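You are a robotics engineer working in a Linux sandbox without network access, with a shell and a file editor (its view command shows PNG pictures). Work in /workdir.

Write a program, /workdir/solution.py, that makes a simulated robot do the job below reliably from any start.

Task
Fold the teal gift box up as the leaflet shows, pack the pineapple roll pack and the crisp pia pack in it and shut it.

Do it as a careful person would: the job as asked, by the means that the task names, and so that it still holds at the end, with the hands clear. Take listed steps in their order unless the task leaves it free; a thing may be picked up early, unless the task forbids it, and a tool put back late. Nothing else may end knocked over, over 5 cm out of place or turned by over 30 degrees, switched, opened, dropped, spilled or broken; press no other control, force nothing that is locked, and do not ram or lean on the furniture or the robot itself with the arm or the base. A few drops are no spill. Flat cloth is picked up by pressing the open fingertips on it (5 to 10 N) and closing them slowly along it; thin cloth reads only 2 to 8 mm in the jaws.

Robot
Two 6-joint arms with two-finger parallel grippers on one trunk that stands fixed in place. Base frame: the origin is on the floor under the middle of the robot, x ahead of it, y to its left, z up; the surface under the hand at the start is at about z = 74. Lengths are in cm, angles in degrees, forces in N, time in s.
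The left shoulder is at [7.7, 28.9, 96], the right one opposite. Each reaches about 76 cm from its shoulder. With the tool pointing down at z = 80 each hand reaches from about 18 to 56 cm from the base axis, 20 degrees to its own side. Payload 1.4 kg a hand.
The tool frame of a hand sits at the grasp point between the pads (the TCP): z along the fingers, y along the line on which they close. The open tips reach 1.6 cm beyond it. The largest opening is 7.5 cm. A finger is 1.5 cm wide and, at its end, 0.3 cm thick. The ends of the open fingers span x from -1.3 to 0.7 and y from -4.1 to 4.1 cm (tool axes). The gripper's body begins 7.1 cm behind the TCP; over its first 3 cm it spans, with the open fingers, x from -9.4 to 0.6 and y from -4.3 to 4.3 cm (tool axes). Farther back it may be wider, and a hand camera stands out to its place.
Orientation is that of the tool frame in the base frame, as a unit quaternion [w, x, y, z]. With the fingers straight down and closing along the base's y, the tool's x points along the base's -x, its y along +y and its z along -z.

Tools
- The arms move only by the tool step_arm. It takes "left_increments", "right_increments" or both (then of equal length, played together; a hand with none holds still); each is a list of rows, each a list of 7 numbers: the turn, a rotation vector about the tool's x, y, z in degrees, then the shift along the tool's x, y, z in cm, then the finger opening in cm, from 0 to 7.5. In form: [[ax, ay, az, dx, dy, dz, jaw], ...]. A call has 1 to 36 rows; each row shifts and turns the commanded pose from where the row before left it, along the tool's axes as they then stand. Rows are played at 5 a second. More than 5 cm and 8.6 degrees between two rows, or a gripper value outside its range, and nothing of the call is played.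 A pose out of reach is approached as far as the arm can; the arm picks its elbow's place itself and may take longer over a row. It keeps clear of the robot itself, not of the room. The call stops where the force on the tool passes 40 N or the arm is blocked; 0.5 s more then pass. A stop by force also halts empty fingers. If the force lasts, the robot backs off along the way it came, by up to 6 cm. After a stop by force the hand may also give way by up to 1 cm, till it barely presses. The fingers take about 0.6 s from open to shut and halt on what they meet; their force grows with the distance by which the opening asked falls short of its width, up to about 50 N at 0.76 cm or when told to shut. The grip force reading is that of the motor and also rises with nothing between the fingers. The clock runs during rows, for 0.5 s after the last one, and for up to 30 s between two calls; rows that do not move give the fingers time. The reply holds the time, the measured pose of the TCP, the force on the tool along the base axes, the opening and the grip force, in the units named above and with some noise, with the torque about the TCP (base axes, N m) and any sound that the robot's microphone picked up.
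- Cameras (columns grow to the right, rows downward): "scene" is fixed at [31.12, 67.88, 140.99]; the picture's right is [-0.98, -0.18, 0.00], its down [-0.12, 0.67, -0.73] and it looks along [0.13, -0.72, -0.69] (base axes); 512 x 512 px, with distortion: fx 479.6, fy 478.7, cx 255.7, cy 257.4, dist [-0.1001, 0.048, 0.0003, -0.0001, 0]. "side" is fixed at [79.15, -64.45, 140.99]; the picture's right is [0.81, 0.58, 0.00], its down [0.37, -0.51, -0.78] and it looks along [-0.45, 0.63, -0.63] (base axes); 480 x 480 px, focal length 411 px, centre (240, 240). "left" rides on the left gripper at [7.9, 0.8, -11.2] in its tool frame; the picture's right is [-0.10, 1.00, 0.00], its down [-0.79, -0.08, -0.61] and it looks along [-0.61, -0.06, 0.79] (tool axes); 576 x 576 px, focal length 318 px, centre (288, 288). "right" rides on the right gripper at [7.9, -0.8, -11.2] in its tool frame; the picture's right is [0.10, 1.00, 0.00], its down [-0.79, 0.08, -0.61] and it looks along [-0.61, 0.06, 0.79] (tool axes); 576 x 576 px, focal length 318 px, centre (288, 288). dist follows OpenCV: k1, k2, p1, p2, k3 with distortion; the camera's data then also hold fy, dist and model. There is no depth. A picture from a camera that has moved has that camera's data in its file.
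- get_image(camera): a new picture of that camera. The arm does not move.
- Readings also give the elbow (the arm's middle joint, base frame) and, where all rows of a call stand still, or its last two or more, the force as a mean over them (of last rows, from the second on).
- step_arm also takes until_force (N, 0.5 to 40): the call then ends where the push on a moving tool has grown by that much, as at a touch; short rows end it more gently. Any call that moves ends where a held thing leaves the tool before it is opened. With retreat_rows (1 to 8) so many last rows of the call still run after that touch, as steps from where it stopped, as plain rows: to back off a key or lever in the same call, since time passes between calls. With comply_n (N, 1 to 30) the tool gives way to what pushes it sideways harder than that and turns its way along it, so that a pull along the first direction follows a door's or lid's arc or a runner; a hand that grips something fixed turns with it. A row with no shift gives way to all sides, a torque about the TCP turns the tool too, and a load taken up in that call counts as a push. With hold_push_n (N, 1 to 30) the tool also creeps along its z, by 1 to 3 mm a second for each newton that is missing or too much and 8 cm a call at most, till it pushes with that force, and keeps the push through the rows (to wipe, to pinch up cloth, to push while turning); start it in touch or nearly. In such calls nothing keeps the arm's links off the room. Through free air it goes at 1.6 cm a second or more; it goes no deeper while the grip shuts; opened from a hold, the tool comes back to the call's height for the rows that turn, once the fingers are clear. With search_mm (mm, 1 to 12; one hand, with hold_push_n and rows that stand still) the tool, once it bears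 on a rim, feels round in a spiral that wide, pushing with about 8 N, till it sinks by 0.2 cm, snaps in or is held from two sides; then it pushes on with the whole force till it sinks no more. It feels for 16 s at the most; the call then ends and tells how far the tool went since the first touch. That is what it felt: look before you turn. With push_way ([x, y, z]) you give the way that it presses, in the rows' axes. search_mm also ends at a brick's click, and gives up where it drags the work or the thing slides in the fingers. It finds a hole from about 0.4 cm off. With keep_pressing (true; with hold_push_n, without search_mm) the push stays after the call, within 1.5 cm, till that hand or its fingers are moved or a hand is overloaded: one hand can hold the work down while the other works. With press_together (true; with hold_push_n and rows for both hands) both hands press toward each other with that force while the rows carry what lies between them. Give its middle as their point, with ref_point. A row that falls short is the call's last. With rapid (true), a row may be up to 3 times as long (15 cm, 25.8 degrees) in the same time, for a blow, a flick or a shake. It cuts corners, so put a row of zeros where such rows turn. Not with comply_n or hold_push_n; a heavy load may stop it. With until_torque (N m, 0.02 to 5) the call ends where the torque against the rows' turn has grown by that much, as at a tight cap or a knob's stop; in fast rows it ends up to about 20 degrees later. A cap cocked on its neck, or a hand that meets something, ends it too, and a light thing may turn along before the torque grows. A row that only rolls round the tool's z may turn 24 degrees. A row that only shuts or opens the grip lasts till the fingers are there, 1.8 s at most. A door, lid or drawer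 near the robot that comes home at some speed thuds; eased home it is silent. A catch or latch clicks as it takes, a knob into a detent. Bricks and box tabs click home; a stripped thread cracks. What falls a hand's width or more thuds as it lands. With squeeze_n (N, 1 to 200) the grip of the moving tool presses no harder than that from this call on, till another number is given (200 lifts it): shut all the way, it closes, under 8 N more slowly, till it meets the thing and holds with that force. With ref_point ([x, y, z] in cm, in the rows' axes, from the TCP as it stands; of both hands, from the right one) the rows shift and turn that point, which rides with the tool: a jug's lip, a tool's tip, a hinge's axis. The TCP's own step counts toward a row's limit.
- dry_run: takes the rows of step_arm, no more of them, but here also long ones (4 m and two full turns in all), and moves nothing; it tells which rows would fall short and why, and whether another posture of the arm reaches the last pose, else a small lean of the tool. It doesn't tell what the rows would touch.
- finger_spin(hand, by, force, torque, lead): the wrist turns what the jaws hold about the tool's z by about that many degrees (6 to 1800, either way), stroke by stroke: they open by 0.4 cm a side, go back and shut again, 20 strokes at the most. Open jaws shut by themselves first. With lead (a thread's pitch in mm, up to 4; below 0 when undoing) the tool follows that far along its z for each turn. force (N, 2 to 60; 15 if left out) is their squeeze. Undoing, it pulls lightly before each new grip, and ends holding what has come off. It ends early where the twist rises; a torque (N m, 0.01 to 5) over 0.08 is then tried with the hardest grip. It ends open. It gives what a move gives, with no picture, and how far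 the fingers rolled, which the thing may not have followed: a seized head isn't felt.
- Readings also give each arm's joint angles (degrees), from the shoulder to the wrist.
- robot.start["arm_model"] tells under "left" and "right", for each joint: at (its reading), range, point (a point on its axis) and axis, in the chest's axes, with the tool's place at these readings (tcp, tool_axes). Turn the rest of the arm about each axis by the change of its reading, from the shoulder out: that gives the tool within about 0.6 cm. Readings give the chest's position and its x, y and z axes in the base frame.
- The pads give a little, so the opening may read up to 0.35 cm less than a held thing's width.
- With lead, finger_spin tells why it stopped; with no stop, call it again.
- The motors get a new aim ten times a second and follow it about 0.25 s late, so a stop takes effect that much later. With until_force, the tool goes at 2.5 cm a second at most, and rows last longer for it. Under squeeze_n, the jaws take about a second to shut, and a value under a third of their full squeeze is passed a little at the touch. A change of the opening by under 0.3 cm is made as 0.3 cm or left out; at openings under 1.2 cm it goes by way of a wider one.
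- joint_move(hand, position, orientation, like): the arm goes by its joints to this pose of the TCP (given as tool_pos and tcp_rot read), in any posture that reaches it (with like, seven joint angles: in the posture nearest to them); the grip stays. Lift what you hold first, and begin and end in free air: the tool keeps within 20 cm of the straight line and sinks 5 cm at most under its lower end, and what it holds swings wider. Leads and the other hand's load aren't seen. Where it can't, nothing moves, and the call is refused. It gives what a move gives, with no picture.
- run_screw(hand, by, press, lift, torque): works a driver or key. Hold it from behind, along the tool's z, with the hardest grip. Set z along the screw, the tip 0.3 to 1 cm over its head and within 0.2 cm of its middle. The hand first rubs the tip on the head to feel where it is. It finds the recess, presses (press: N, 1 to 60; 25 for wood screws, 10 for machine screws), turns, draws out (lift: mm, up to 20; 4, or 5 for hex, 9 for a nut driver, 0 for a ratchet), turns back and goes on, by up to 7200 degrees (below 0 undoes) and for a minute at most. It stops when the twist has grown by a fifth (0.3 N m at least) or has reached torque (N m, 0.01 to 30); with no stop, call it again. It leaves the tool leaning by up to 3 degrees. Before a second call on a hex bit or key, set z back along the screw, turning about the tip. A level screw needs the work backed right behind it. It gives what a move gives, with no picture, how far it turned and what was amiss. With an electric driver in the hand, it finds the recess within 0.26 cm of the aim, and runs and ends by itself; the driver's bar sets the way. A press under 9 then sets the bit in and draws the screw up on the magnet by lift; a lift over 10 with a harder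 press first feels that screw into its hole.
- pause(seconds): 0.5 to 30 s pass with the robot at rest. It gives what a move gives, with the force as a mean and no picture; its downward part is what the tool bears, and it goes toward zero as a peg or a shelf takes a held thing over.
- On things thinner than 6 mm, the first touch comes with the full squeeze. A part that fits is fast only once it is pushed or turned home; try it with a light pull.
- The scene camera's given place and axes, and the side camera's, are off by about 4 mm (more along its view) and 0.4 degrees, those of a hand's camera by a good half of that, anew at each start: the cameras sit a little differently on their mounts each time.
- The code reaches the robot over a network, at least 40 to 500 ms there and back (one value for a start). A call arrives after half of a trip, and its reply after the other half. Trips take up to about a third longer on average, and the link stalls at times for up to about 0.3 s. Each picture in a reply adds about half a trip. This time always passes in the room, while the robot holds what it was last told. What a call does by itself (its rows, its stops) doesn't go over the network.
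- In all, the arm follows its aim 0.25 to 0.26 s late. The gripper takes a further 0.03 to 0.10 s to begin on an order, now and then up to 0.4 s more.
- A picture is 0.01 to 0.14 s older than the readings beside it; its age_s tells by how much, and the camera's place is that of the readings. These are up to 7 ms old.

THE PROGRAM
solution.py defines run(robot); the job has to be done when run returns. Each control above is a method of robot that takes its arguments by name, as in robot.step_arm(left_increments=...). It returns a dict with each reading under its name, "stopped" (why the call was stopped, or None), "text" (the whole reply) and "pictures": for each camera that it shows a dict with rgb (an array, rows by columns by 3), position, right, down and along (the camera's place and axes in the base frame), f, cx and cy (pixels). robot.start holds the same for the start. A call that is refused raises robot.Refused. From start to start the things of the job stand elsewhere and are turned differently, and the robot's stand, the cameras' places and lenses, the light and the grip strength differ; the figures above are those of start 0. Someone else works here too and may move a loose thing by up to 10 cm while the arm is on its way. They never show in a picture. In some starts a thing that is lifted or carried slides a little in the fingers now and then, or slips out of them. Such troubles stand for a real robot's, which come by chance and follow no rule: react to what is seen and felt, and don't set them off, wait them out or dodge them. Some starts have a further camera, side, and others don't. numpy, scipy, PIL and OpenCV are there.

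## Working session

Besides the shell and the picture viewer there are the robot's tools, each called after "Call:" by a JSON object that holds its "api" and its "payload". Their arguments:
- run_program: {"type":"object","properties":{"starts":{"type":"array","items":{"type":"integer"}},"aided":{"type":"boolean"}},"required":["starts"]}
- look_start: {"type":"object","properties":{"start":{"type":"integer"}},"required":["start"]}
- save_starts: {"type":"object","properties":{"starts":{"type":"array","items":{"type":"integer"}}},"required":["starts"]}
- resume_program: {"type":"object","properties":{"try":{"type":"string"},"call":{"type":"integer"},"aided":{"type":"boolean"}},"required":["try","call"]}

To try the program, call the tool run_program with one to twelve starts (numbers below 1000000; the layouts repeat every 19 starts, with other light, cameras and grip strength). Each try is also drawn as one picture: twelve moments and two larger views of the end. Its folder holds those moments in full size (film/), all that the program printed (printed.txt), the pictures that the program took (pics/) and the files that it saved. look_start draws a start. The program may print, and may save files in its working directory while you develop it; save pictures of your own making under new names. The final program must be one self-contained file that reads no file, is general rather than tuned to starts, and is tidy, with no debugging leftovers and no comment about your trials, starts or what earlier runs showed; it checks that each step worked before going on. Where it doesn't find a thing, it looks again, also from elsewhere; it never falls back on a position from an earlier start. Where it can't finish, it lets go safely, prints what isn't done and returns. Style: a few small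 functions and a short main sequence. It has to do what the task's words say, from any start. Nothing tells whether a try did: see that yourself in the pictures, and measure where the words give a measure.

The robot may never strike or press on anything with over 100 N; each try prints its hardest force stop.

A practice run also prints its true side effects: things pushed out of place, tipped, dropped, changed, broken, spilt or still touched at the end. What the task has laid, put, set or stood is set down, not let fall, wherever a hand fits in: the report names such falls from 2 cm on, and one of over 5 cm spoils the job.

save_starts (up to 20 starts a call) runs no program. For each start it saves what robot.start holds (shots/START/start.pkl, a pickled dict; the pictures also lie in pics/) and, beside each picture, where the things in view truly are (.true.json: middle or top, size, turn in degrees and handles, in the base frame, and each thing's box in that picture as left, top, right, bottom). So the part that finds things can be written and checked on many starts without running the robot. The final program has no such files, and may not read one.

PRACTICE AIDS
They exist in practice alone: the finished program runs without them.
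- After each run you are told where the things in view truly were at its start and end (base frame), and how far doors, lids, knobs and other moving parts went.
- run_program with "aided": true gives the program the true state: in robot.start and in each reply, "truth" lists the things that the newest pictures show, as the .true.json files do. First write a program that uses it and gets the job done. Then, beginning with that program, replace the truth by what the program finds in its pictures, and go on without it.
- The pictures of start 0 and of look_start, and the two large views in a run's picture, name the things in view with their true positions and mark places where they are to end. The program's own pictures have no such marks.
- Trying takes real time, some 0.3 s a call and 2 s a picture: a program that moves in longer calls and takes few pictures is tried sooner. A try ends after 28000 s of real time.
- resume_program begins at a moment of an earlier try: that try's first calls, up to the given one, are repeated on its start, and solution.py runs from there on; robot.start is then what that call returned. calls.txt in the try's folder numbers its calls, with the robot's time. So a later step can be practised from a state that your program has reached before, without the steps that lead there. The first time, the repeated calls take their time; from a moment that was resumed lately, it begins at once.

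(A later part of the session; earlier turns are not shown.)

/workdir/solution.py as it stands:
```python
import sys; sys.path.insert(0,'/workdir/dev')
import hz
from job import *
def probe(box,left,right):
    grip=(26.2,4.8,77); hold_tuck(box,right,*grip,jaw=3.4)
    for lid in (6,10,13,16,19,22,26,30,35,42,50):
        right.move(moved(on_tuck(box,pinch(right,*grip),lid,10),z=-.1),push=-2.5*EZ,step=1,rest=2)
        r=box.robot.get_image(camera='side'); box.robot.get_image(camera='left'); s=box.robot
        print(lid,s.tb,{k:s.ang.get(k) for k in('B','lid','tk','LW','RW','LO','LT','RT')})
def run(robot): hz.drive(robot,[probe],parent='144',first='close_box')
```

```bash
cd /workdir; cp dev/merged_143.py solution.py; cat dev/model.py; sed -n 1,215p dev/job.py
```

```text
from core import *

CARD = .3


def mirrored(half):
    return half + [(x, -y) for x, y in half[::-1]]


def blank_panels():
    """Each panel of the flat blank: its parent, its crease (a point and an axis) and its outline."""
    ear = [(6.15, 8), (6.15, 13.4), (10, 13.4), (11.55, 10.7), (11.65, 8)]
    panels = {
        'base': (None, (0, 0), EX, mirrored([(-5.85, 8.25), (5.85, 8.25)])),
        'front': ('base', (-5.85, 0), EY, mirrored([(-10.85, .3), (-11.3, .9), (-11.85, 1), (-11.85, 8), (-5.85, 8)])),
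        'back': ('base', (5.85, 0), -EY, mirrored([(5.85, 8), (11.95, 8)])),
        'lid': ('back', (11.95, 0), -EY, mirrored([(11.95, 7.2), (23.4, 7.2)])),
        'tuck': ('lid', (23.4, 0), -EY, mirrored([(23.4, 6.7), (26.8, 6.7), (27.9, 6.4), (28.55, 5.6), (28.8, 4.7)]))}
    for side, sign in ('left', 1), ('right', -1):
        for name, parent, outline in (
                ('front ear', 'front', [(-x, y) for x, y in ear[::-1]]),
                ('back ear', 'back', ear),
                ('wing', 'lid', [(12, 7.2), (12.6, 8.8), (13.5, 10), (15, 11.3), (16.8, 12.35), (20.6, 12.35), (22.7, 7.2)]),
                ('outer', 'base', [(-5.85, 8.25), (-5.85, 14.35), (5.85, 14.35), (5.85, 8.25)]),
                ('top', f'{side} outer', [(-5.6, 14.35), (-5.6, 15.1), (5.6, 15.1), (5.6, 14.35)]),
                ('inner', f'{side} top', [(-5.4, 15.1), (-5.25, 20.9), (5.25, 20.9), (5.4, 15.1)])):
            outline = [(x, sign * y) for x, y in outline][::sign]
            panels[f'{side} {name}'] = (parent, outline[0], sign * EX, outline)
    return panels


PANELS = blank_panels()


def panel_pose(name, folds):
    """Where a panel of the flat blank goes in the box's frame when the creases stand at these angles."""
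    parent, point, axis, _ = PANELS[name]
    if parent is None:
        return np.eye(4)
    pivot, rotation = np.array([*point, CARD / 2]), turn(axis, folds.get(name, 0))
    return panel_pose(parent, folds) @ frame(rotation, pivot - rotation @ pivot)
from sight import *

PACKS = {'yellow': 'pineapple roll pack', 'red': 'crisp pia pack'}
SNUG = {'yellow': 5.14, 'red': 5.38}
PACK_GRIPS = [(along, pitch, lean) for lean in (0, 5, -5) for along in (0, 2.5, -2.5, 5, -5) for pitch in (38, 25, 12, 0, -10, -20)]
SURVEY = [((-70, 15, -30), (38, 22, 9)), ((-50, 50, -45), (32, 12, 9)), ((-10, 55, -15), (40, 14, 11)),
          ((10, -10, -15), (40, 14, 17)), ((-80, 0, 0), (46, 22, 17)), ((-80, 50, 45), (42, 20, 13))]

EAR_WAYS = {  # x, y, z, heading, pitch, lean
    'back': [(9.7, 12.4, 3.3, -90, 60, 20), (6.3, 12.3, 3.3, -90, 60, 18), (4, 11.5, 3.1, -88, 58, 13), (2.5, 10, 2.8, -77, 53, 9),
             (2.2, 8.2, 2.7, -65, 50, 5), (2.5, 6.4, 2.5, -55, 50, 5), (3.4, 5.2, 2.2, -45, 50, 5)],
    'front': [(-9, 12.2, 1.3, -90, 48, 22), (-5.6, 12.2, 1.3, -90, 48, 22), (-4, 11.6, 1.8, -90, 48, 18), (-2.9, 10.2, 2.6, -90, 50, 10),
              (-2.6, 8.3, 2.9, -90, 50, 3), (-3, 6.4, 2.7, -90, 50, 0), (-4, 5.1, 2.3, -90, 50, 0)]}
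SIDE_RISE = [  # y, z, lean, opening, inward force, upward force
    (17.2, 3.3, 45, 0, .8, .5), (15.8, 5.6, 45, 0, .6, .6), (13.8, 7.5, 42, 3.5, .7, .5), (11.4, 8.8, 42, 6, .8, .2),
    (8.6, 9.3, 42, 6.5, 1, -.2), (6.25, 9.05, 42, 6.5, 1.2, -.8)]
SIDE_CATCH = [(10.6, 12, 45, 7.5, 0, 0), (10.2, 8.3, 45, 7.5, 0, 0), (7.2, 8.5, 45, 7.5, .5, .5), (5.6, 9.3, 44, 7.3, 1.2, .3)]
SIDE_ROLL = [(5.1, 8.3, 38, 6, 1.1, -1.6), (4.25, 7.1, 28, 5.6, .4, -2), (3.8, 5.4, 18, 5.3, -.3, -2.2), (4.15, 3.35, 8, 4.65, 0, -2),
             (4.85, 2.15, 3, 3.9, 0, -1.5), (5.7, 1.6, 0, 3, 0, -1)]
LATCHED = {'outer': 89.6, 'top': 81, 'inner': 98.5, 'front ear': 90, 'back ear': 90}
SPRUNG = {'outer': 51, 'top': 40, 'inner': 70}
WING_WAY = [  # x, y, heading, lean
    (8.6, 11.1, -90, 0), (5.6, 11.1, -90, 0), (3.7, 10.6, -85, 5), (2.6, 9.3, -75, 5),
    (2.4, 7.4, -65, 5), (2.7, 5.6, -55, 5), (3.3, 4.7, -50, 5), (4.15, 4.1, -45, 5)]


def sided(hand, point, heading, pitch, lean=0, aside=0.):
    """A pose that is given for the left hand, mirrored for the right."""
    return hand_at(np.multiply(point, (1, hand.sign, 1)), attitude(hand.sign * heading, pitch, hand.sign * lean), hand.sign * aside)


def pinch(hand, x, y, slant, off=0.):
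    """The tool pose, on the flat blank, that takes a panel by its faces from the hand's side and the blank's end."""
    end, out, cosine, sine = np.sign(x) * EX, hand.sign * EY, np.cos(np.radians(slant)), np.sin(np.radians(slant))
    along, across = -cosine * end - sine * out, cosine * out - sine * end
    return hand_at((x, hand.sign * y, CARD / 2 + off), np.c_[across, np.cross(along, across), along])


def crease(length, angle):
    """The moment in N cm that bends a crease of this length to an angle."""
    return .022 * length * min(angle, .37 * angle + 8.2)


def easiest(hand, options, poses):
    """The first option whose poses the arm reaches with ease, or else the one that it reaches best."""
    leeways = []
    for option in options:
        leeways.append(min(map(hand.leeway, poses(option))))
        if leeways[-1] >= 5:
            break
    return options[np.argmax(leeways)]


def rest_pose(hand):
    return sided(hand, (34, 25, TABLE + 23), -65, 35)


def withdraw(*hands):
    play({hand: hand.plan(moved(hand.goal, z=max(TABLE + 15 - hand.goal[2, 3], 0)), rest_pose(hand), jaw=[hand.jaw, OPEN], step=4, rest=3)
          for hand in hands}, squeeze_n=200)
    for hand in hands:
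        if hand.astray:
            hand.realign()


def clamp(hand, panel, squeeze):
    hand.grip(0, squeeze)
    if not .08 < hand.width < 1:
        raise Trouble(f'the {panel} is not between the fingers')


def back_off(hand):
    """Let go where the hand stands and leave along the fingers."""
    hand.rebase()
    here = hand.goal
    for pose in here, moved(here @ frame(origin=-4 * EZ), z=2):
        with suppress(Trouble):
            hand.move(pose, jaw=min(hand.width + 1.5, OPEN), rest=3)
    with suppress(Trouble):
        withdraw(hand)


def insist(box, task, done, action, *hands, tries=4):
    """Repeat an action of these hands until the pictures show that it has worked."""
    for _ in range(tries):
        if done():
            return
        try:
            action(box, *hands)
        except Trouble as trouble:
            print(f'Trouble while trying to {task}: {trouble}')
            for hand in hands:
                back_off(hand)
            box.look({name: max(angle, -5) for name, angle in box.folds.items() if abs(angle) > 8}, loose=1.5)
    if not done():
        raise Trouble(f'could not {task}')


def survey(box, *hands):
    """Find the blank, and learn from pictures of it where the hands and cameras truly are."""
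    first = [box.view(camera, picture) for camera, picture in box.robot.start['pictures'].items()]
    play({hand: hand.plan(rest_pose(hand), jaw=OPEN, step=4, rest=3) for hand in hands})
    box.photograph()
    for side in box.hands:
        box.mounts[side] = finger_mount([view for view in first + box.views if view.camera == side], box.given_mounts[side])
    box.state[:3] = 38, 0, 0
    box.search(first + box.views, 25, 180)
    box.look(loose=1.5, creep=0, reaches=(40, 25, 16, 10, 6, 4, 3))
    if not box.fits():
        raise Trouble('the blank is not to be seen')
    middle = np.clip(apply(box.pose, 5 * EX)[1], -9, 9)
    for angles, point in SURVEY:
        play({hand: hand.plan(moved(sided(hand, point, *angles), y=middle, z=TABLE), step=4, rest=5) for hand in hands})
        box.look(loose=0, creep=0, reaches=(25, 16, 10, 6, 4, 3), cameras=box.hands)
        box.calibrate_hands()
    box.calibrate_hands(final=True)
    withdraw(*hands)


def seek_pack(box, colour):
    """Where a pack lies on the table. If it does not show, the hands look for it on their sides."""
    for point in None, (36, 32, 18), (48, 28, 18), (28, 42, 18):
        if point:
            play({hand: hand.plan(moved(sided(hand, point, 0, 15), z=TABLE), step=4, rest=3) for hand in box.hands.values()})
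        box.photograph()
        pack = find_pack(box.views, colour)
        if pack is not None:
            return pack
    raise Trouble(f'the {PACKS[colour]} is not to be seen')


def pack_grip(pack, above, along, pitch, lean):
    """The tool pose that takes a pack across its width, at a distance along it from its middle."""
    x = np.clip(along + np.interp(pitch, (-20, 38), (-1.2, -.1)), -3.5, 3.5)
    return pack @ hand_at((x, 0, above + .45 + .015 * max(-pitch, 0) + .065 * abs(lean)), attitude(0, pitch, lean))


def grip_gently(hand, colour):
    """Even the lightest squeeze spoils a pack. So the fingers close till they are snug, and then by their smallest step."""
    for jaw in 6, SNUG[colour]:
        hand.grip(jaw, rest=2)
    hand.grip(hand.width - .22, rest=2)


def take_pack(box, hand, colour, pack, grips):
    """Take a pack with the first of these grips that the arm reaches. Gives the tool's pose on the pack."""
    for _ in range(4):
        options = [(end, grip) for grip in grips for end in (pack, pack @ frame(turn(EZ, 180)))]
        pack, grip = easiest(hand, options, lambda option: [pack_grip(option[0], z, *option[1]) for z in (0, 8.5)])
        hand.move(moved(hand.goal, z=max(TABLE + 10 - hand.goal[2, 3], 0)), pack_grip(pack, 9.5, *grip), pack_grip(pack, 3.5, *grip),
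                  jaw=OPEN, squeeze=200)
        hand.settle(.2, 2)
        box.photograph([hand.side])
        seen = fit_pack(box.views, colour, pack)
        if seen is not None and gap(seen, pack)[0] < 2 and gap(seen, pack)[1] < 15:
            hand.move(pack_grip(seen, 3, *grip), pack_grip(seen, 0, *grip), step=1.5)
            hand.settle(.3, 1)
            grip_gently(hand, colour)
            return hand_at(apply(np.linalg.inv(seen), hand.tip()) * (1, 0, 1), attitude(0, *grip[1:]))
        hand.move(pack_grip(pack, 11.5, *grip))
        pack = seek_pack(box, colour)
    raise Trouble(f'cannot grip the {PACKS[colour]}')


def park_packs(box, left, right):
    """Lay the packs to either side, out of the way of the folding."""
    packs = {colour: seek_pack(box, colour) for colour in PACKS}
    for hand, colour in zip((right, left), sorted(packs, key=lambda colour: packs[colour][1, 3])):
        spot = place(38, 40 * hand.sign, 0)

        def parked():
            packs[colour] = seek_pack(box, colour)
            return gap(packs[colour], spot)[0] < 2.5 and abs(packs[colour][1, 0]) < .4

        def park(box, hand):
            grasp = take_pack(box, hand, colour, packs[colour], PACK_GRIPS)
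            hand.move(moved(hand.goal, z=1.4), moved(spot @ grasp, z=1.4))
            hand.move(moved(spot @ grasp, z=-.1), step=.5, push=-EZ)
            hand.grip(OPEN)
            withdraw(hand)

        insist(box, f'lay the {PACKS[colour]} aside', parked, park, hand)


def shift_blank(box, *hands):
    """Draw the flat blank square before the robot, with the fingertips as pegs in the notches behind the back ears."""
    def peg(hand, pose, y, z):
        point = apply(pose, (12.3 + .4 * (y - 9), hand.sign * y, z))
        ahead, aside, _ = point - hand.pivots[0]
        return hand_at(point, attitude(np.degrees(np.arctan2(aside, ahead)), np.interp(np.hypot(ahead, aside), (38, 60), (22, 46))))

    def skim(hand, pose, y):
        """A fingertip that is pushed ahead would dig in, so it goes a little higher."""
        way = (peg(hand, pose, y, 0) - hand.goal)[:2, 3]
        ahead = way @ hand.goal[:2, 2] / np.linalg.norm(way) / np.linalg.norm(hand.goal[:2, 2])
        return hand.plan(peg(hand, pose, y, lift[hand] + .35 * max(ahead, 0)), step=.7)

    play({hand: hand.plan(peg(hand, box.pose, 11, 8), jaw=0, rest=3) for hand in hands})
    box.look()
    start, lift = box.pose, dict.fromkeys(hands, -.2)
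    goal = place(np.clip(min(apply(start, [(12.2, 8.7, 0), (12.2, -8.7, 0)])[:, 0]) - 12.7, 28.5, 35), 0, 0)
    play({hand: hand.plan(peg(hand, start, 11, 6), peg(hand, start, 11, 1.2))
          + hand.plan(peg(hand, start, 11, -.5), step=.4, rest=3) for hand in hands})
    for hand in hands:
        hand.level(TABLE)
    length = max(gap(peg(hand, start, 8.7, 0), peg(hand, goal, 8.7, 0))[0] for hand in hands)
    for stop in [(start, 9.9)] + [(blend(start, goal, share), 8.7) for share in np.linspace(0, 1 + .5 / length, int(length / 1.5) + 2)]:
        play({hand: skim(hand, *stop) for hand in hands})
        for hand in hands:
            lift[hand] = max(lift[hand] + .8 * (TABLE + .12 - hand.tip()[2]) + .2 * max(hand.lag() - 1.2, 0), -.6)
    play({hand: hand.plan(peg(hand, goal, 9.5, .8), peg(hand, goal, 10.5, 8), rest=3) for hand in hands})
    withdraw(*hands)
    box.look(dict(x=goal[0, 3], y=0, yaw=0))
```

```bash
cd /workdir; ls runs | tail -30; cat dev/ll dev/lg; awk '/== close_box/,0' runs/144_start113/log.txt | cut -c1-200 | head -80
```

```text
141_start56
141_start6
142_start100
142_start101
142_start102
142_start103
142_start104
142_start105
142_start106
142_start107
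142_start108
142_start109
142_start110
142_start111
143_start112
143_start113
143_start114
143_start115
143_start116
143_start117
143_start118
143_start119
143_start120
143_start121
143_start122
143_start123
144_start113
144_start114
144_start119
145_start113
#!/bin/bash
# dev/ll RUN START FROM TO: calls
awk -v a=$3 -v b=$4 '{n=$1; if($1=="!") n=$2; sub(/^#/,"",n); if(n ~ /^[0-9]+$/) c=n+0; if(c>=a&&c<=b) print}' /workdir/runs/$1_start$2/log.txt | sed -E 's/\[ +/[/g; s/ +\]/]/g; s/ +/ /g; s/ [a-z_<]*>/ /; s/\.( |\])/\1/g; s/-0( |\])/0\1/g; s/^ ([0-9]+) [0-9.]+ /\1 /' | cut -c1-210
#!/bin/bash
# dev/lg RUN [from-step]: looks and stops of all starts of a run
for d in /workdir/runs/$1_start*; do echo "--- ${d##*_}"; sed -n "/^== ${2:-survey}/,\$p" $d/log.txt | grep -E '^[#!=]' | grep -vE "${3:-survey:}" | sed -E 's/ after call / @/; s/\[ +/[/g; s/ +/ /g; s/^(#[0-9]+) [a-z_<>]*>/\1 /' | cut -c1-190; done
== close_box after call 600 t=897.1
#601 close_box>shut_lid:678 [42.6  0.5  1.4] d[-0.1  0.1 -0.6] q0.85 LW=94. RW=94. tk=4/0
#605 close_box>shut_lid:679 [42.6  0.5  1.5] d[-0.1  0.1 -0.5] q0.84 LW=94. RW=94.
  609 904.1 bend_tuck>hold_tuck:562 R at [  6.  -10.9  20.4] err [-0.3 -0.1 -0.1] w 3.46/0.0 F [-5. -0.  0.] gap 0.8
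  610 906.4 bend_tuck>hold_tuck:564 R at [ 6.2 -4.8 20. ] err [-0.  -0.  -0.5] w 3.46/0.0 F [ 5. -0.  0.] gap 1.4
  611 907.4 bend_tuck>hold_tuck:565 R at [ 6.2 -4.8 20.5] err [-0.1  0.   0. ] w 3.46/0.1 F [ 0. -0. -2.] gap 2.0
  612 909.0 hold_tuck>clamp:67 R at [ 6.1 -4.8 20.5] err [-0.2  0.   0. ] w 0.22/50.1 F [0. 0. 0.] gap 2.0
  613 910.7 bend_tuck>hold_tuck:567 R at [ 6.1 -4.8 20.3] err [-0.2  0.  -0.1] w 0.22/50.1 F [ 2. -3.  3.] gap 1.7
#614 bend_tuck>hold_tuck:568 [42.7  0.6  1.5] d[-0.1  0.2 -0.5] q0.84 LW=94. RW=94. tk=4.
  618 917.2 catch_tuck>bend_tuck:602 R at [ 2.8 -4.5 16.9] err [-0.4  0.3  0. ] w 0.24/49.8 F [-2.  1.  5.] gap 1.7
  619 918.2 catch_tuck>bend_tuck:603 R at [ 2.7 -4.5 16.8] err [-0.5  0.3 -0. ] w 0.24/50.1 F [-1.  3.  2.] gap 2.6
  621 927.7 guide_tuck>catch_tuck:641 L at [ 5.   1.8 18. ] err [ 0.1 -0.2  0.3] w 5.81/0.0 F [-6.  2. -0.] gap 0.6
  622 928.7 guide_tuck>catch_tuck:642 L at [ 5.2  2.  17.9] err [0.3 0.  0.1] w 5.81/0.1 F [-2.  0.  1.] gap 1.4
  623 929.8 guide_tuck>catch_tuck:642 L at [ 4.9  1.8 17.7] err [-0.  -0.2 -0. ] w 5.81/0.0 F [ 4. -0.  1.] gap 0.4
  624 931.8 guide_tuck>catch_tuck:644 L at [ 5.1  2.1 16.8] err [-0.1  0.1  0.3] w 5.83/0.7 F [-2. -0.  6.] gap 3.1
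  625 933.3 guide_tuck>catch_tuck:645 R at [ 3.3 -5.  17. ] err [ 0.1 -0.2 -0.4] w 1.65/0.0 F [ 2.  1. -3.] gap 1.0
  626 935.8 guide_tuck>catch_tuck:646 R at [ 2.  -9.7 17. ] err [-0.1 -0.  -0.1] w 1.65/0.0 F [ 1.  2. -4.] gap 0.8
  627 941.3 catch_tuck>withdraw:59 R at [ -9.5 -25.4  23. ] err [-0.1 -0.1 -0. ] w 7.51/0.0 F [-2.  2. -2.] gap 0.4
  628 944.2 shut_lid>guide_tuck:662 L at [ 3.1  1.9 14.6] err [ 0.  -0.1 -0.7] w 4.35/0.5 F [ 5. -1.  3.] gap 0.7
  629 945.2 shut_lid>guide_tuck:664 L at [ 3.2  1.9 14.8] err [ 0.1 -0.1 -0.6] w 4.35/0.4 F [ 3. -1.  1.] gap 0.6
  630 946.2 shut_lid>guide_tuck:664 L at [ 3.5  2.4 15. ] err [ 0.4  0.4 -0.3] w 4.37/1.2 F [ 4. -2.  1.] gap 1.2
#632 shut_lid>guide_tuck:667 [43.8  0.5  4.2] d[-0.1  0.2  0.2] q0.83 lid=10. LW=94. RW=94. tk=117.
  636 969.4 shut_lid>guide_tuck:662 L at [ 1.3  2.2 13.2] err [1.6 0.3 0.2] w 4.35/1.4 F [ 4. -0.  2.] gap 1.8
  637 970.4 shut_lid>guide_tuck:664 L at [ 0.3  1.9 13. ] err [ 0.6 -0.1  0.1] w 4.37/1.8 F [ 4. -1.  1.] gap 2.6
  638 971.4 shut_lid>guide_tuck:664 L at [-0.3  2.1 13. ] err [ 0.   0.1 -0. ] w 4.37/2.3 F [ 4. -2.  1.] gap 2.4
#639 shut_lid>guide_tuck:667 [42.2  0.3  3.1] d[-0.   0.2  0.1] q0.83 lid=19/16 LW=94. RW=94. tk=119?/132
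  643 976.8 guide_tuck>back_up:621 R at [ 8.2 -0.8  4. ] err [0.  0.4 0.7] w 0.00/38.6 F [-5. -2.  2.] gap 1.0
  644 979.0 guide_tuck>back_up:622 R at [ 6.3 -1.2  2.9] err [ 0.   0.  -0.4] w 0.00/38.5 F [ 8.  1. -1.] gap 1.0
#645 guide_tuck>back_up:624 [40.9  0.4  1.7] d[-0.1  0.2  0.7] q0.89 lid=17/13 LW=94. RW=94. tk=119/133
  649 985.9 shut_lid>guide_tuck:662 L at [-0.2  2.2 11. ] err [1.9 0.3 0.7] w 4.37/2.0 F [ 4. -0.  2.] gap 1.7
  650 986.9 shut_lid>guide_tuck:664 L at [-1.3  1.9 10.6] err [ 0.7 -0.   0.3] w 4.40/2.3 F [ 3. -1.  2.] gap 2.8
  651 988.0 shut_lid>guide_tuck:664 L at [-1.7  1.9 10.6] err [ 0.3 -0.1  0.3] w 4.40/3.5 F [-0. -1. -1.] gap 1.7
#652 shut_lid>guide_tuck:667 [37.5  0.   2.5] d[0.  0.2 0.5] q0.81 lid=21/19 LW=94/89 RW=94. tk=121?/130
  656 990.7 close_box>back_off:78 L at [ 1.4  2.3 10.4] err [-0.3  0.1 -0.3] w 5.89/0.4 F [-2.  1.  0.] gap 0.7
  657 992.3 close_box>back_off:78 L at [ 1.3  5.3 15.1] err [0.5 0.  0.1] w 7.37/0.1 F [ 2. -1. -1.] gap 0.7
  658 995.0 back_off>withdraw:59 L at [-2.2 25.2 23. ] err [ 0.3  0.1 -0. ] w 7.37/0.0 F [-3. -2. -2.] gap 0.4
  659 996.4 close_box>back_off:78 R at [10.9 -1.1  2.8] err [-0.  -0.  -0.1] w 1.51/0.1 F [-0. -0.  0.] gap 0.3
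  660 998.0 close_box>back_off:78 R at [11.5 -4.4  7.6] err [ 0.3 -0.3  0.2] w 3.00/0.0 F [-1.  0. -2.] gap 1.3
  661 1001.1 back_off>withdraw:59 R at [ -4.6 -24.9  23.2] err [-0.  -0.   0.2] w 7.51/0.1 F [2. 1. 2.] gap 0.7
#662 close_box:697 [36.9 -0.1  3.8] d[-0.1  0.2  0.8] q0.82 lid=11/8 LW=100?/89 RW=93?. tk=115/80
#666 close_box>shut_lid:678 [36.9 -0.1  3.9] d[-0.1  0.2  0.9] q0.83 lid=11. LW=100/89 RW=93. tk=115/80
#670 close_box>shut_lid:679 [36.9 -0.1  3.8] d[-0.1  0.2  0.8] q0.81 lid=11/8 LW=100/89 RW=93. tk=79.
  674 1008.8 guide_tuck>catch_tuck:641 L at [ 3.   1.8 18.7] err [ 0.1 -0.2  0.2] w 5.78/0.2 F [-4.  1. -1.] gap 0.6
  675 1009.8 guide_tuck>catch_tuck:642 L at [ 3.2  1.9 18.7] err [ 0.3 -0.1  0.2] w 5.78/0.1 F [ 4. -0.  0.] gap 0.4
  676 1010.8 guide_tuck>catch_tuck:642 L at [ 2.8  2.1 18.2] err [-0.1  0.1 -0.3] w 5.78/0.0 F [ 4. -0.  1.] gap 0.5
  677 1014.1 guide_tuck>catch_tuck:649 L at [ 1.2  2.  15.9] err [-0.2  0.  -0.5] w 5.78/0.0 F [ 4. -1.  0.] gap 0.4
  678 1018.1 shut_lid>guide_tuck:662 L at [ 1.2  2.4 12.9] err [ 0.8  0.4 -0.8] w 4.40/1.7 F [ 1. -0.  1.] gap 0.8
! #678 shut_lid>guide_tuck:662 stopped in row 15 (left hand): the held thing left the tool; the commanded pose is now the measured one []
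  679 1019.0 shut_lid>guide_tuck:662 R at [ -4.6 -24.7  23.2] err [-0.  -0.1  0.2] w 7.51/0.0 F [2. 1. 1.] gap 0.7
  680 1020.0 shut_lid>guide_tuck:664 L at [ 0.2  2.8 13. ] err [-0.2  0.7 -0.7] w 4.43/3.2 F [ 3. -1.  1.] gap 1.2
  681 1021.0 shut_lid>guide_tuck:664 L at [-0.2  2.4 13.1] err [-0.6  0.4 -0.6] w 4.43/2.6 F [-2.  2.  0.] gap 1.3
#683 shut_lid>guide_tuck:667 [33.9  0.1  3.2] d[ 0.   0.3 -0.8] q0.74 lid=5. LW=100/89 RW=93. tk=123/130
  687 1039.6 close_box>back_off:78 L at [ 2.7  2.  13.2] err [-0.1 -0.1  0.1] w 5.94/0.2 F [ 0. -1. -0.] gap 0.2
  688 1041.2 close_box>back_off:78 L at [ 2.9  5.3 17.9] err [0.2 0.1 0.3] w 7.45/0.1 F [-2. -1. -2.] gap 1.0
  689 1043.9 back_off>withdraw:59 L at [ 1.2 25.  23. ] err [-0.2  0.  -0. ] w 7.45/0.0 F [ 1. -1. -2.] gap 1.1
  690 1045.3 close_box>back_off:78 R at [ -1.4 -25.1  23.2] err [0. 0. 0.] w 7.51/0.0 F [-0.  1. -0.] gap 0.2
  691 1047.0 close_box>back_off:78 R at [ -2.4 -27.5  28.4] err [ 0.  -0.3 -0.1] w 7.51/0.1 F [-3.  2. -3.] gap 0.4
  692 1048.8 back_off>withdraw:59 R at [ -1.2 -25.1  22.9] err [ 0.  -0.1 -0.1] w 7.51/0.0 F [ 1. -2.  2.] gap 0.6
#693 close_box:697 [34.   0.5  2.9] d[-0.   0.3 -0.1] q0.80 lid=6. LW=96?/89 RW=98?/94 tk=118/65
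#697 close_box>shut_lid:678 [34.   0.5  2.8] d[-0.   0.3 -0.2] q0.80 lid=6. LW=96/89 RW=98/94 tk=118/65
#701 close_box>shut_lid:679 [34.   0.4  2.7] d[-0.   0.2 -0.3] q0.80 lid=6. LW=96/89 RW=99/94 tk=66.
  705 1057.8 bend_tuck>hold_tuck:562 R at [  2.2 -10.9  18.3] err [ 0.  -0.1 -0.2] w 3.35/0.1 F [-3. -2.  2.] gap 0.8
  706 1059.4 bend_tuck>hold_tuck:564 R at [ 2.2 -4.9 18.5] err [ 0.  -0.1 -0. ] w 3.35/0.0 F [-1. -1.  2.] gap 0.7
  707 1061.1 hold_tuck>clamp:67 R at [ 2.1 -4.9 18.3] err [ 0.  -0.1 -0.2] w 0.22/50.0 F [-2. -2.  1.] gap 0.8
  708 1062.7 bend_tuck>hold_tuck:567 R at [ 2.2 -4.9 18. ] err [ 0.  -0.1 -0.4] w 0.22/50.1 F [-2. -2.  5.] gap 2.0
#709 bend_tuck>hold_tuck:568 [34.2  0.4  2.3] d[-0.   0.2  0.3] q0.81 lid=6. LW=96/89 RW=98/94 tk=65.
  713 1067.3 catch_tuck>bend_tuck:602 R at [ 2.3 -4.3 17.4] err [-0.4  0.5  0.6] w 0.24/50.4 F [-3.  2.  4.] gap 2.0
  714 1068.4 catch_tuck>bend_tuck:603 R at [ 2.1 -4.5 17.2] err [-0.6  0.3  0.3] w 0.24/49.9 F [0. 3. 5.] gap 3.0
  716 1077.3 guide_tuck>catch_tuck:641 L at [ 4.4  1.9 17.9] err [-0.  -0.1  0.2] w 5.83/0.0 F [-4.  1. -1.] gap 0.7
  717 1079.3 guide_tuck>catch_tuck:644 L at [ 4.6  2.  17. ] err [-0.1 -0.   0.5] w 5.86/1.1 F [-1.  0.  6.] gap 2.8
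  718 1080.8 guide_tuck>catch_tuck:645 R at [ 2.5 -5.  16.2] err [-0.2 -0.3 -1.2] w 1.59/1.3 F [ 1.  0. -5.] gap 1.3
  719 1083.3 guide_tuck>catch_tuck:646 R at [ 1.6 -9.7 17.5] err [0.1 0.  0.4] w 1.57/0.0 F [1. 0. 0.] gap 0.4
  720 1088.7 catch_tuck>withdraw:59 R at [ -1.5 -25.3  22.8] err [-0.3 -0.  -0.2] w 7.48/0.1 F [-3.  1. -2.] gap 0.6
  721 1091.5 shut_lid>guide_tuck:662 L at [ 2.8  2.3 14.5] err [ 0.   0.3 -0.6] w 4.32/0.6 F [ 4. -0.  2.] gap 0.5
  722 1092.5 shut_lid>guide_tuck:664 L at [ 2.6  2.2 14.6] err [-0.2  0.2 -0.5] w 4.32/0.5 F [4. 0. 1.] gap 0.4
  723 1093.6 shut_lid>guide_tuck:664 L at [ 2.8  2.4 14.7] err [ 0.   0.4 -0.4] w 4.35/1.1 F [-1. -0. -3.] gap 1.2
#725 shut_lid>guide_tuck:667 [35.4 -1.1  5.5] d[0.  0.2 0.5] q0.83 lid=15. LW=96/89 RW=98/94 tk=114.
  729 1116.0 shut_lid>guide_tuck:662 L at [ 0.7  2.5 12.8] err [ 0.9  0.6 -0.2] w 4.35/0.7 F [3. 0. 2.] gap 1.0
  730 1117.0 shut_lid>guide_tuck:664 L at [ 0.   2.1 12.8] err [ 0.3  0.1 -0.1] w 4.35/1.0 F [ 3. -1.  0.] gap 1.8
  731 1118.0 shut_lid>guide_tuck:664 L at [-0.3  2.  12.9] err [ 0.   0.  -0.1] w 4.35/1.5 F [ 2. -2.  1.] gap 1.6
```

```bash
cd /workdir; cat dev/see.py dev/strip.py; dev/py dev/see.py 144:113:639 144:113:652
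```

```text
"""dev/py dev/see.py RUN:START:CALL ... : redo these looks and draw them"""
from replay import *
ims=[]
for x in sys.argv[1:]:
    r,s,c=x.split(':'); box,a,k=at(f'{r}_start{s}',int(c)); box.look(*a,**k); print(x,box.state[:3],{n:round(v) for n,v in box.folds.items() if abs(v)>5 and n not in box.fixed})
    ims+=[crop(box,v) for v in box.views]+[np.zeros((320,320,3),np.uint8)]*(4-len(box.views))
sheet(ims)
"""dev/py dev/strip.py RUN:START:n,n,n ... : crops of the side (n+3) and right/left pictures round the box"""
import sys,json,cv2,glob,numpy as np
rows=[]
for a in sys.argv[2:]:
    run,start,ns=a.split(':'); d=f'/workdir/runs/{run}_start{start}/pics/'
    for cam in sys.argv[1].split(','):
        r=[]
        for n in map(int,ns.split(',')):
            f=next(f for k in range(4) for f in glob.glob(d+f'{n+k:03d}_{cam}.png')); im=cv2.imread(f); j=json.load(open(f[:-4]+'.json'))
            if cam in('side','scene'):
                p=np.array([41,-2,84])-j['position']; u,v=[int(j['f']*p@j[k]/(p@j['along'])+j[c]) for k,c in(('right','cx'),('down','cy'))]; im=im[v-85:v+85,u-85:u+85]
            im=cv2.resize(im,(250,250),interpolation=cv2.INTER_CUBIC); im=(255*(im/255)**.7).astype(np.uint8); cv2.putText(im,f'{start}:{n}',(3,14),0,.5,(0,0,255),1); r.append(im)
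        rows.append(np.hstack(r))
w=max(r.shape[1] for r in rows); cv2.imwrite('/tmp/a.png',np.vstack([np.pad(r,((0,0),(0,w-r.shape[1]),(0,0))) for r in rows]))
144:113:639 [42.19  0.28  3.13] {'lid': 19, 'tuck': 119, 'left wing': 94, 'right wing': 94}
144:113:652 [37.54  0.02  2.46] {'lid': 21, 'tuck': 121, 'left wing': 94, 'right wing': 94}
```

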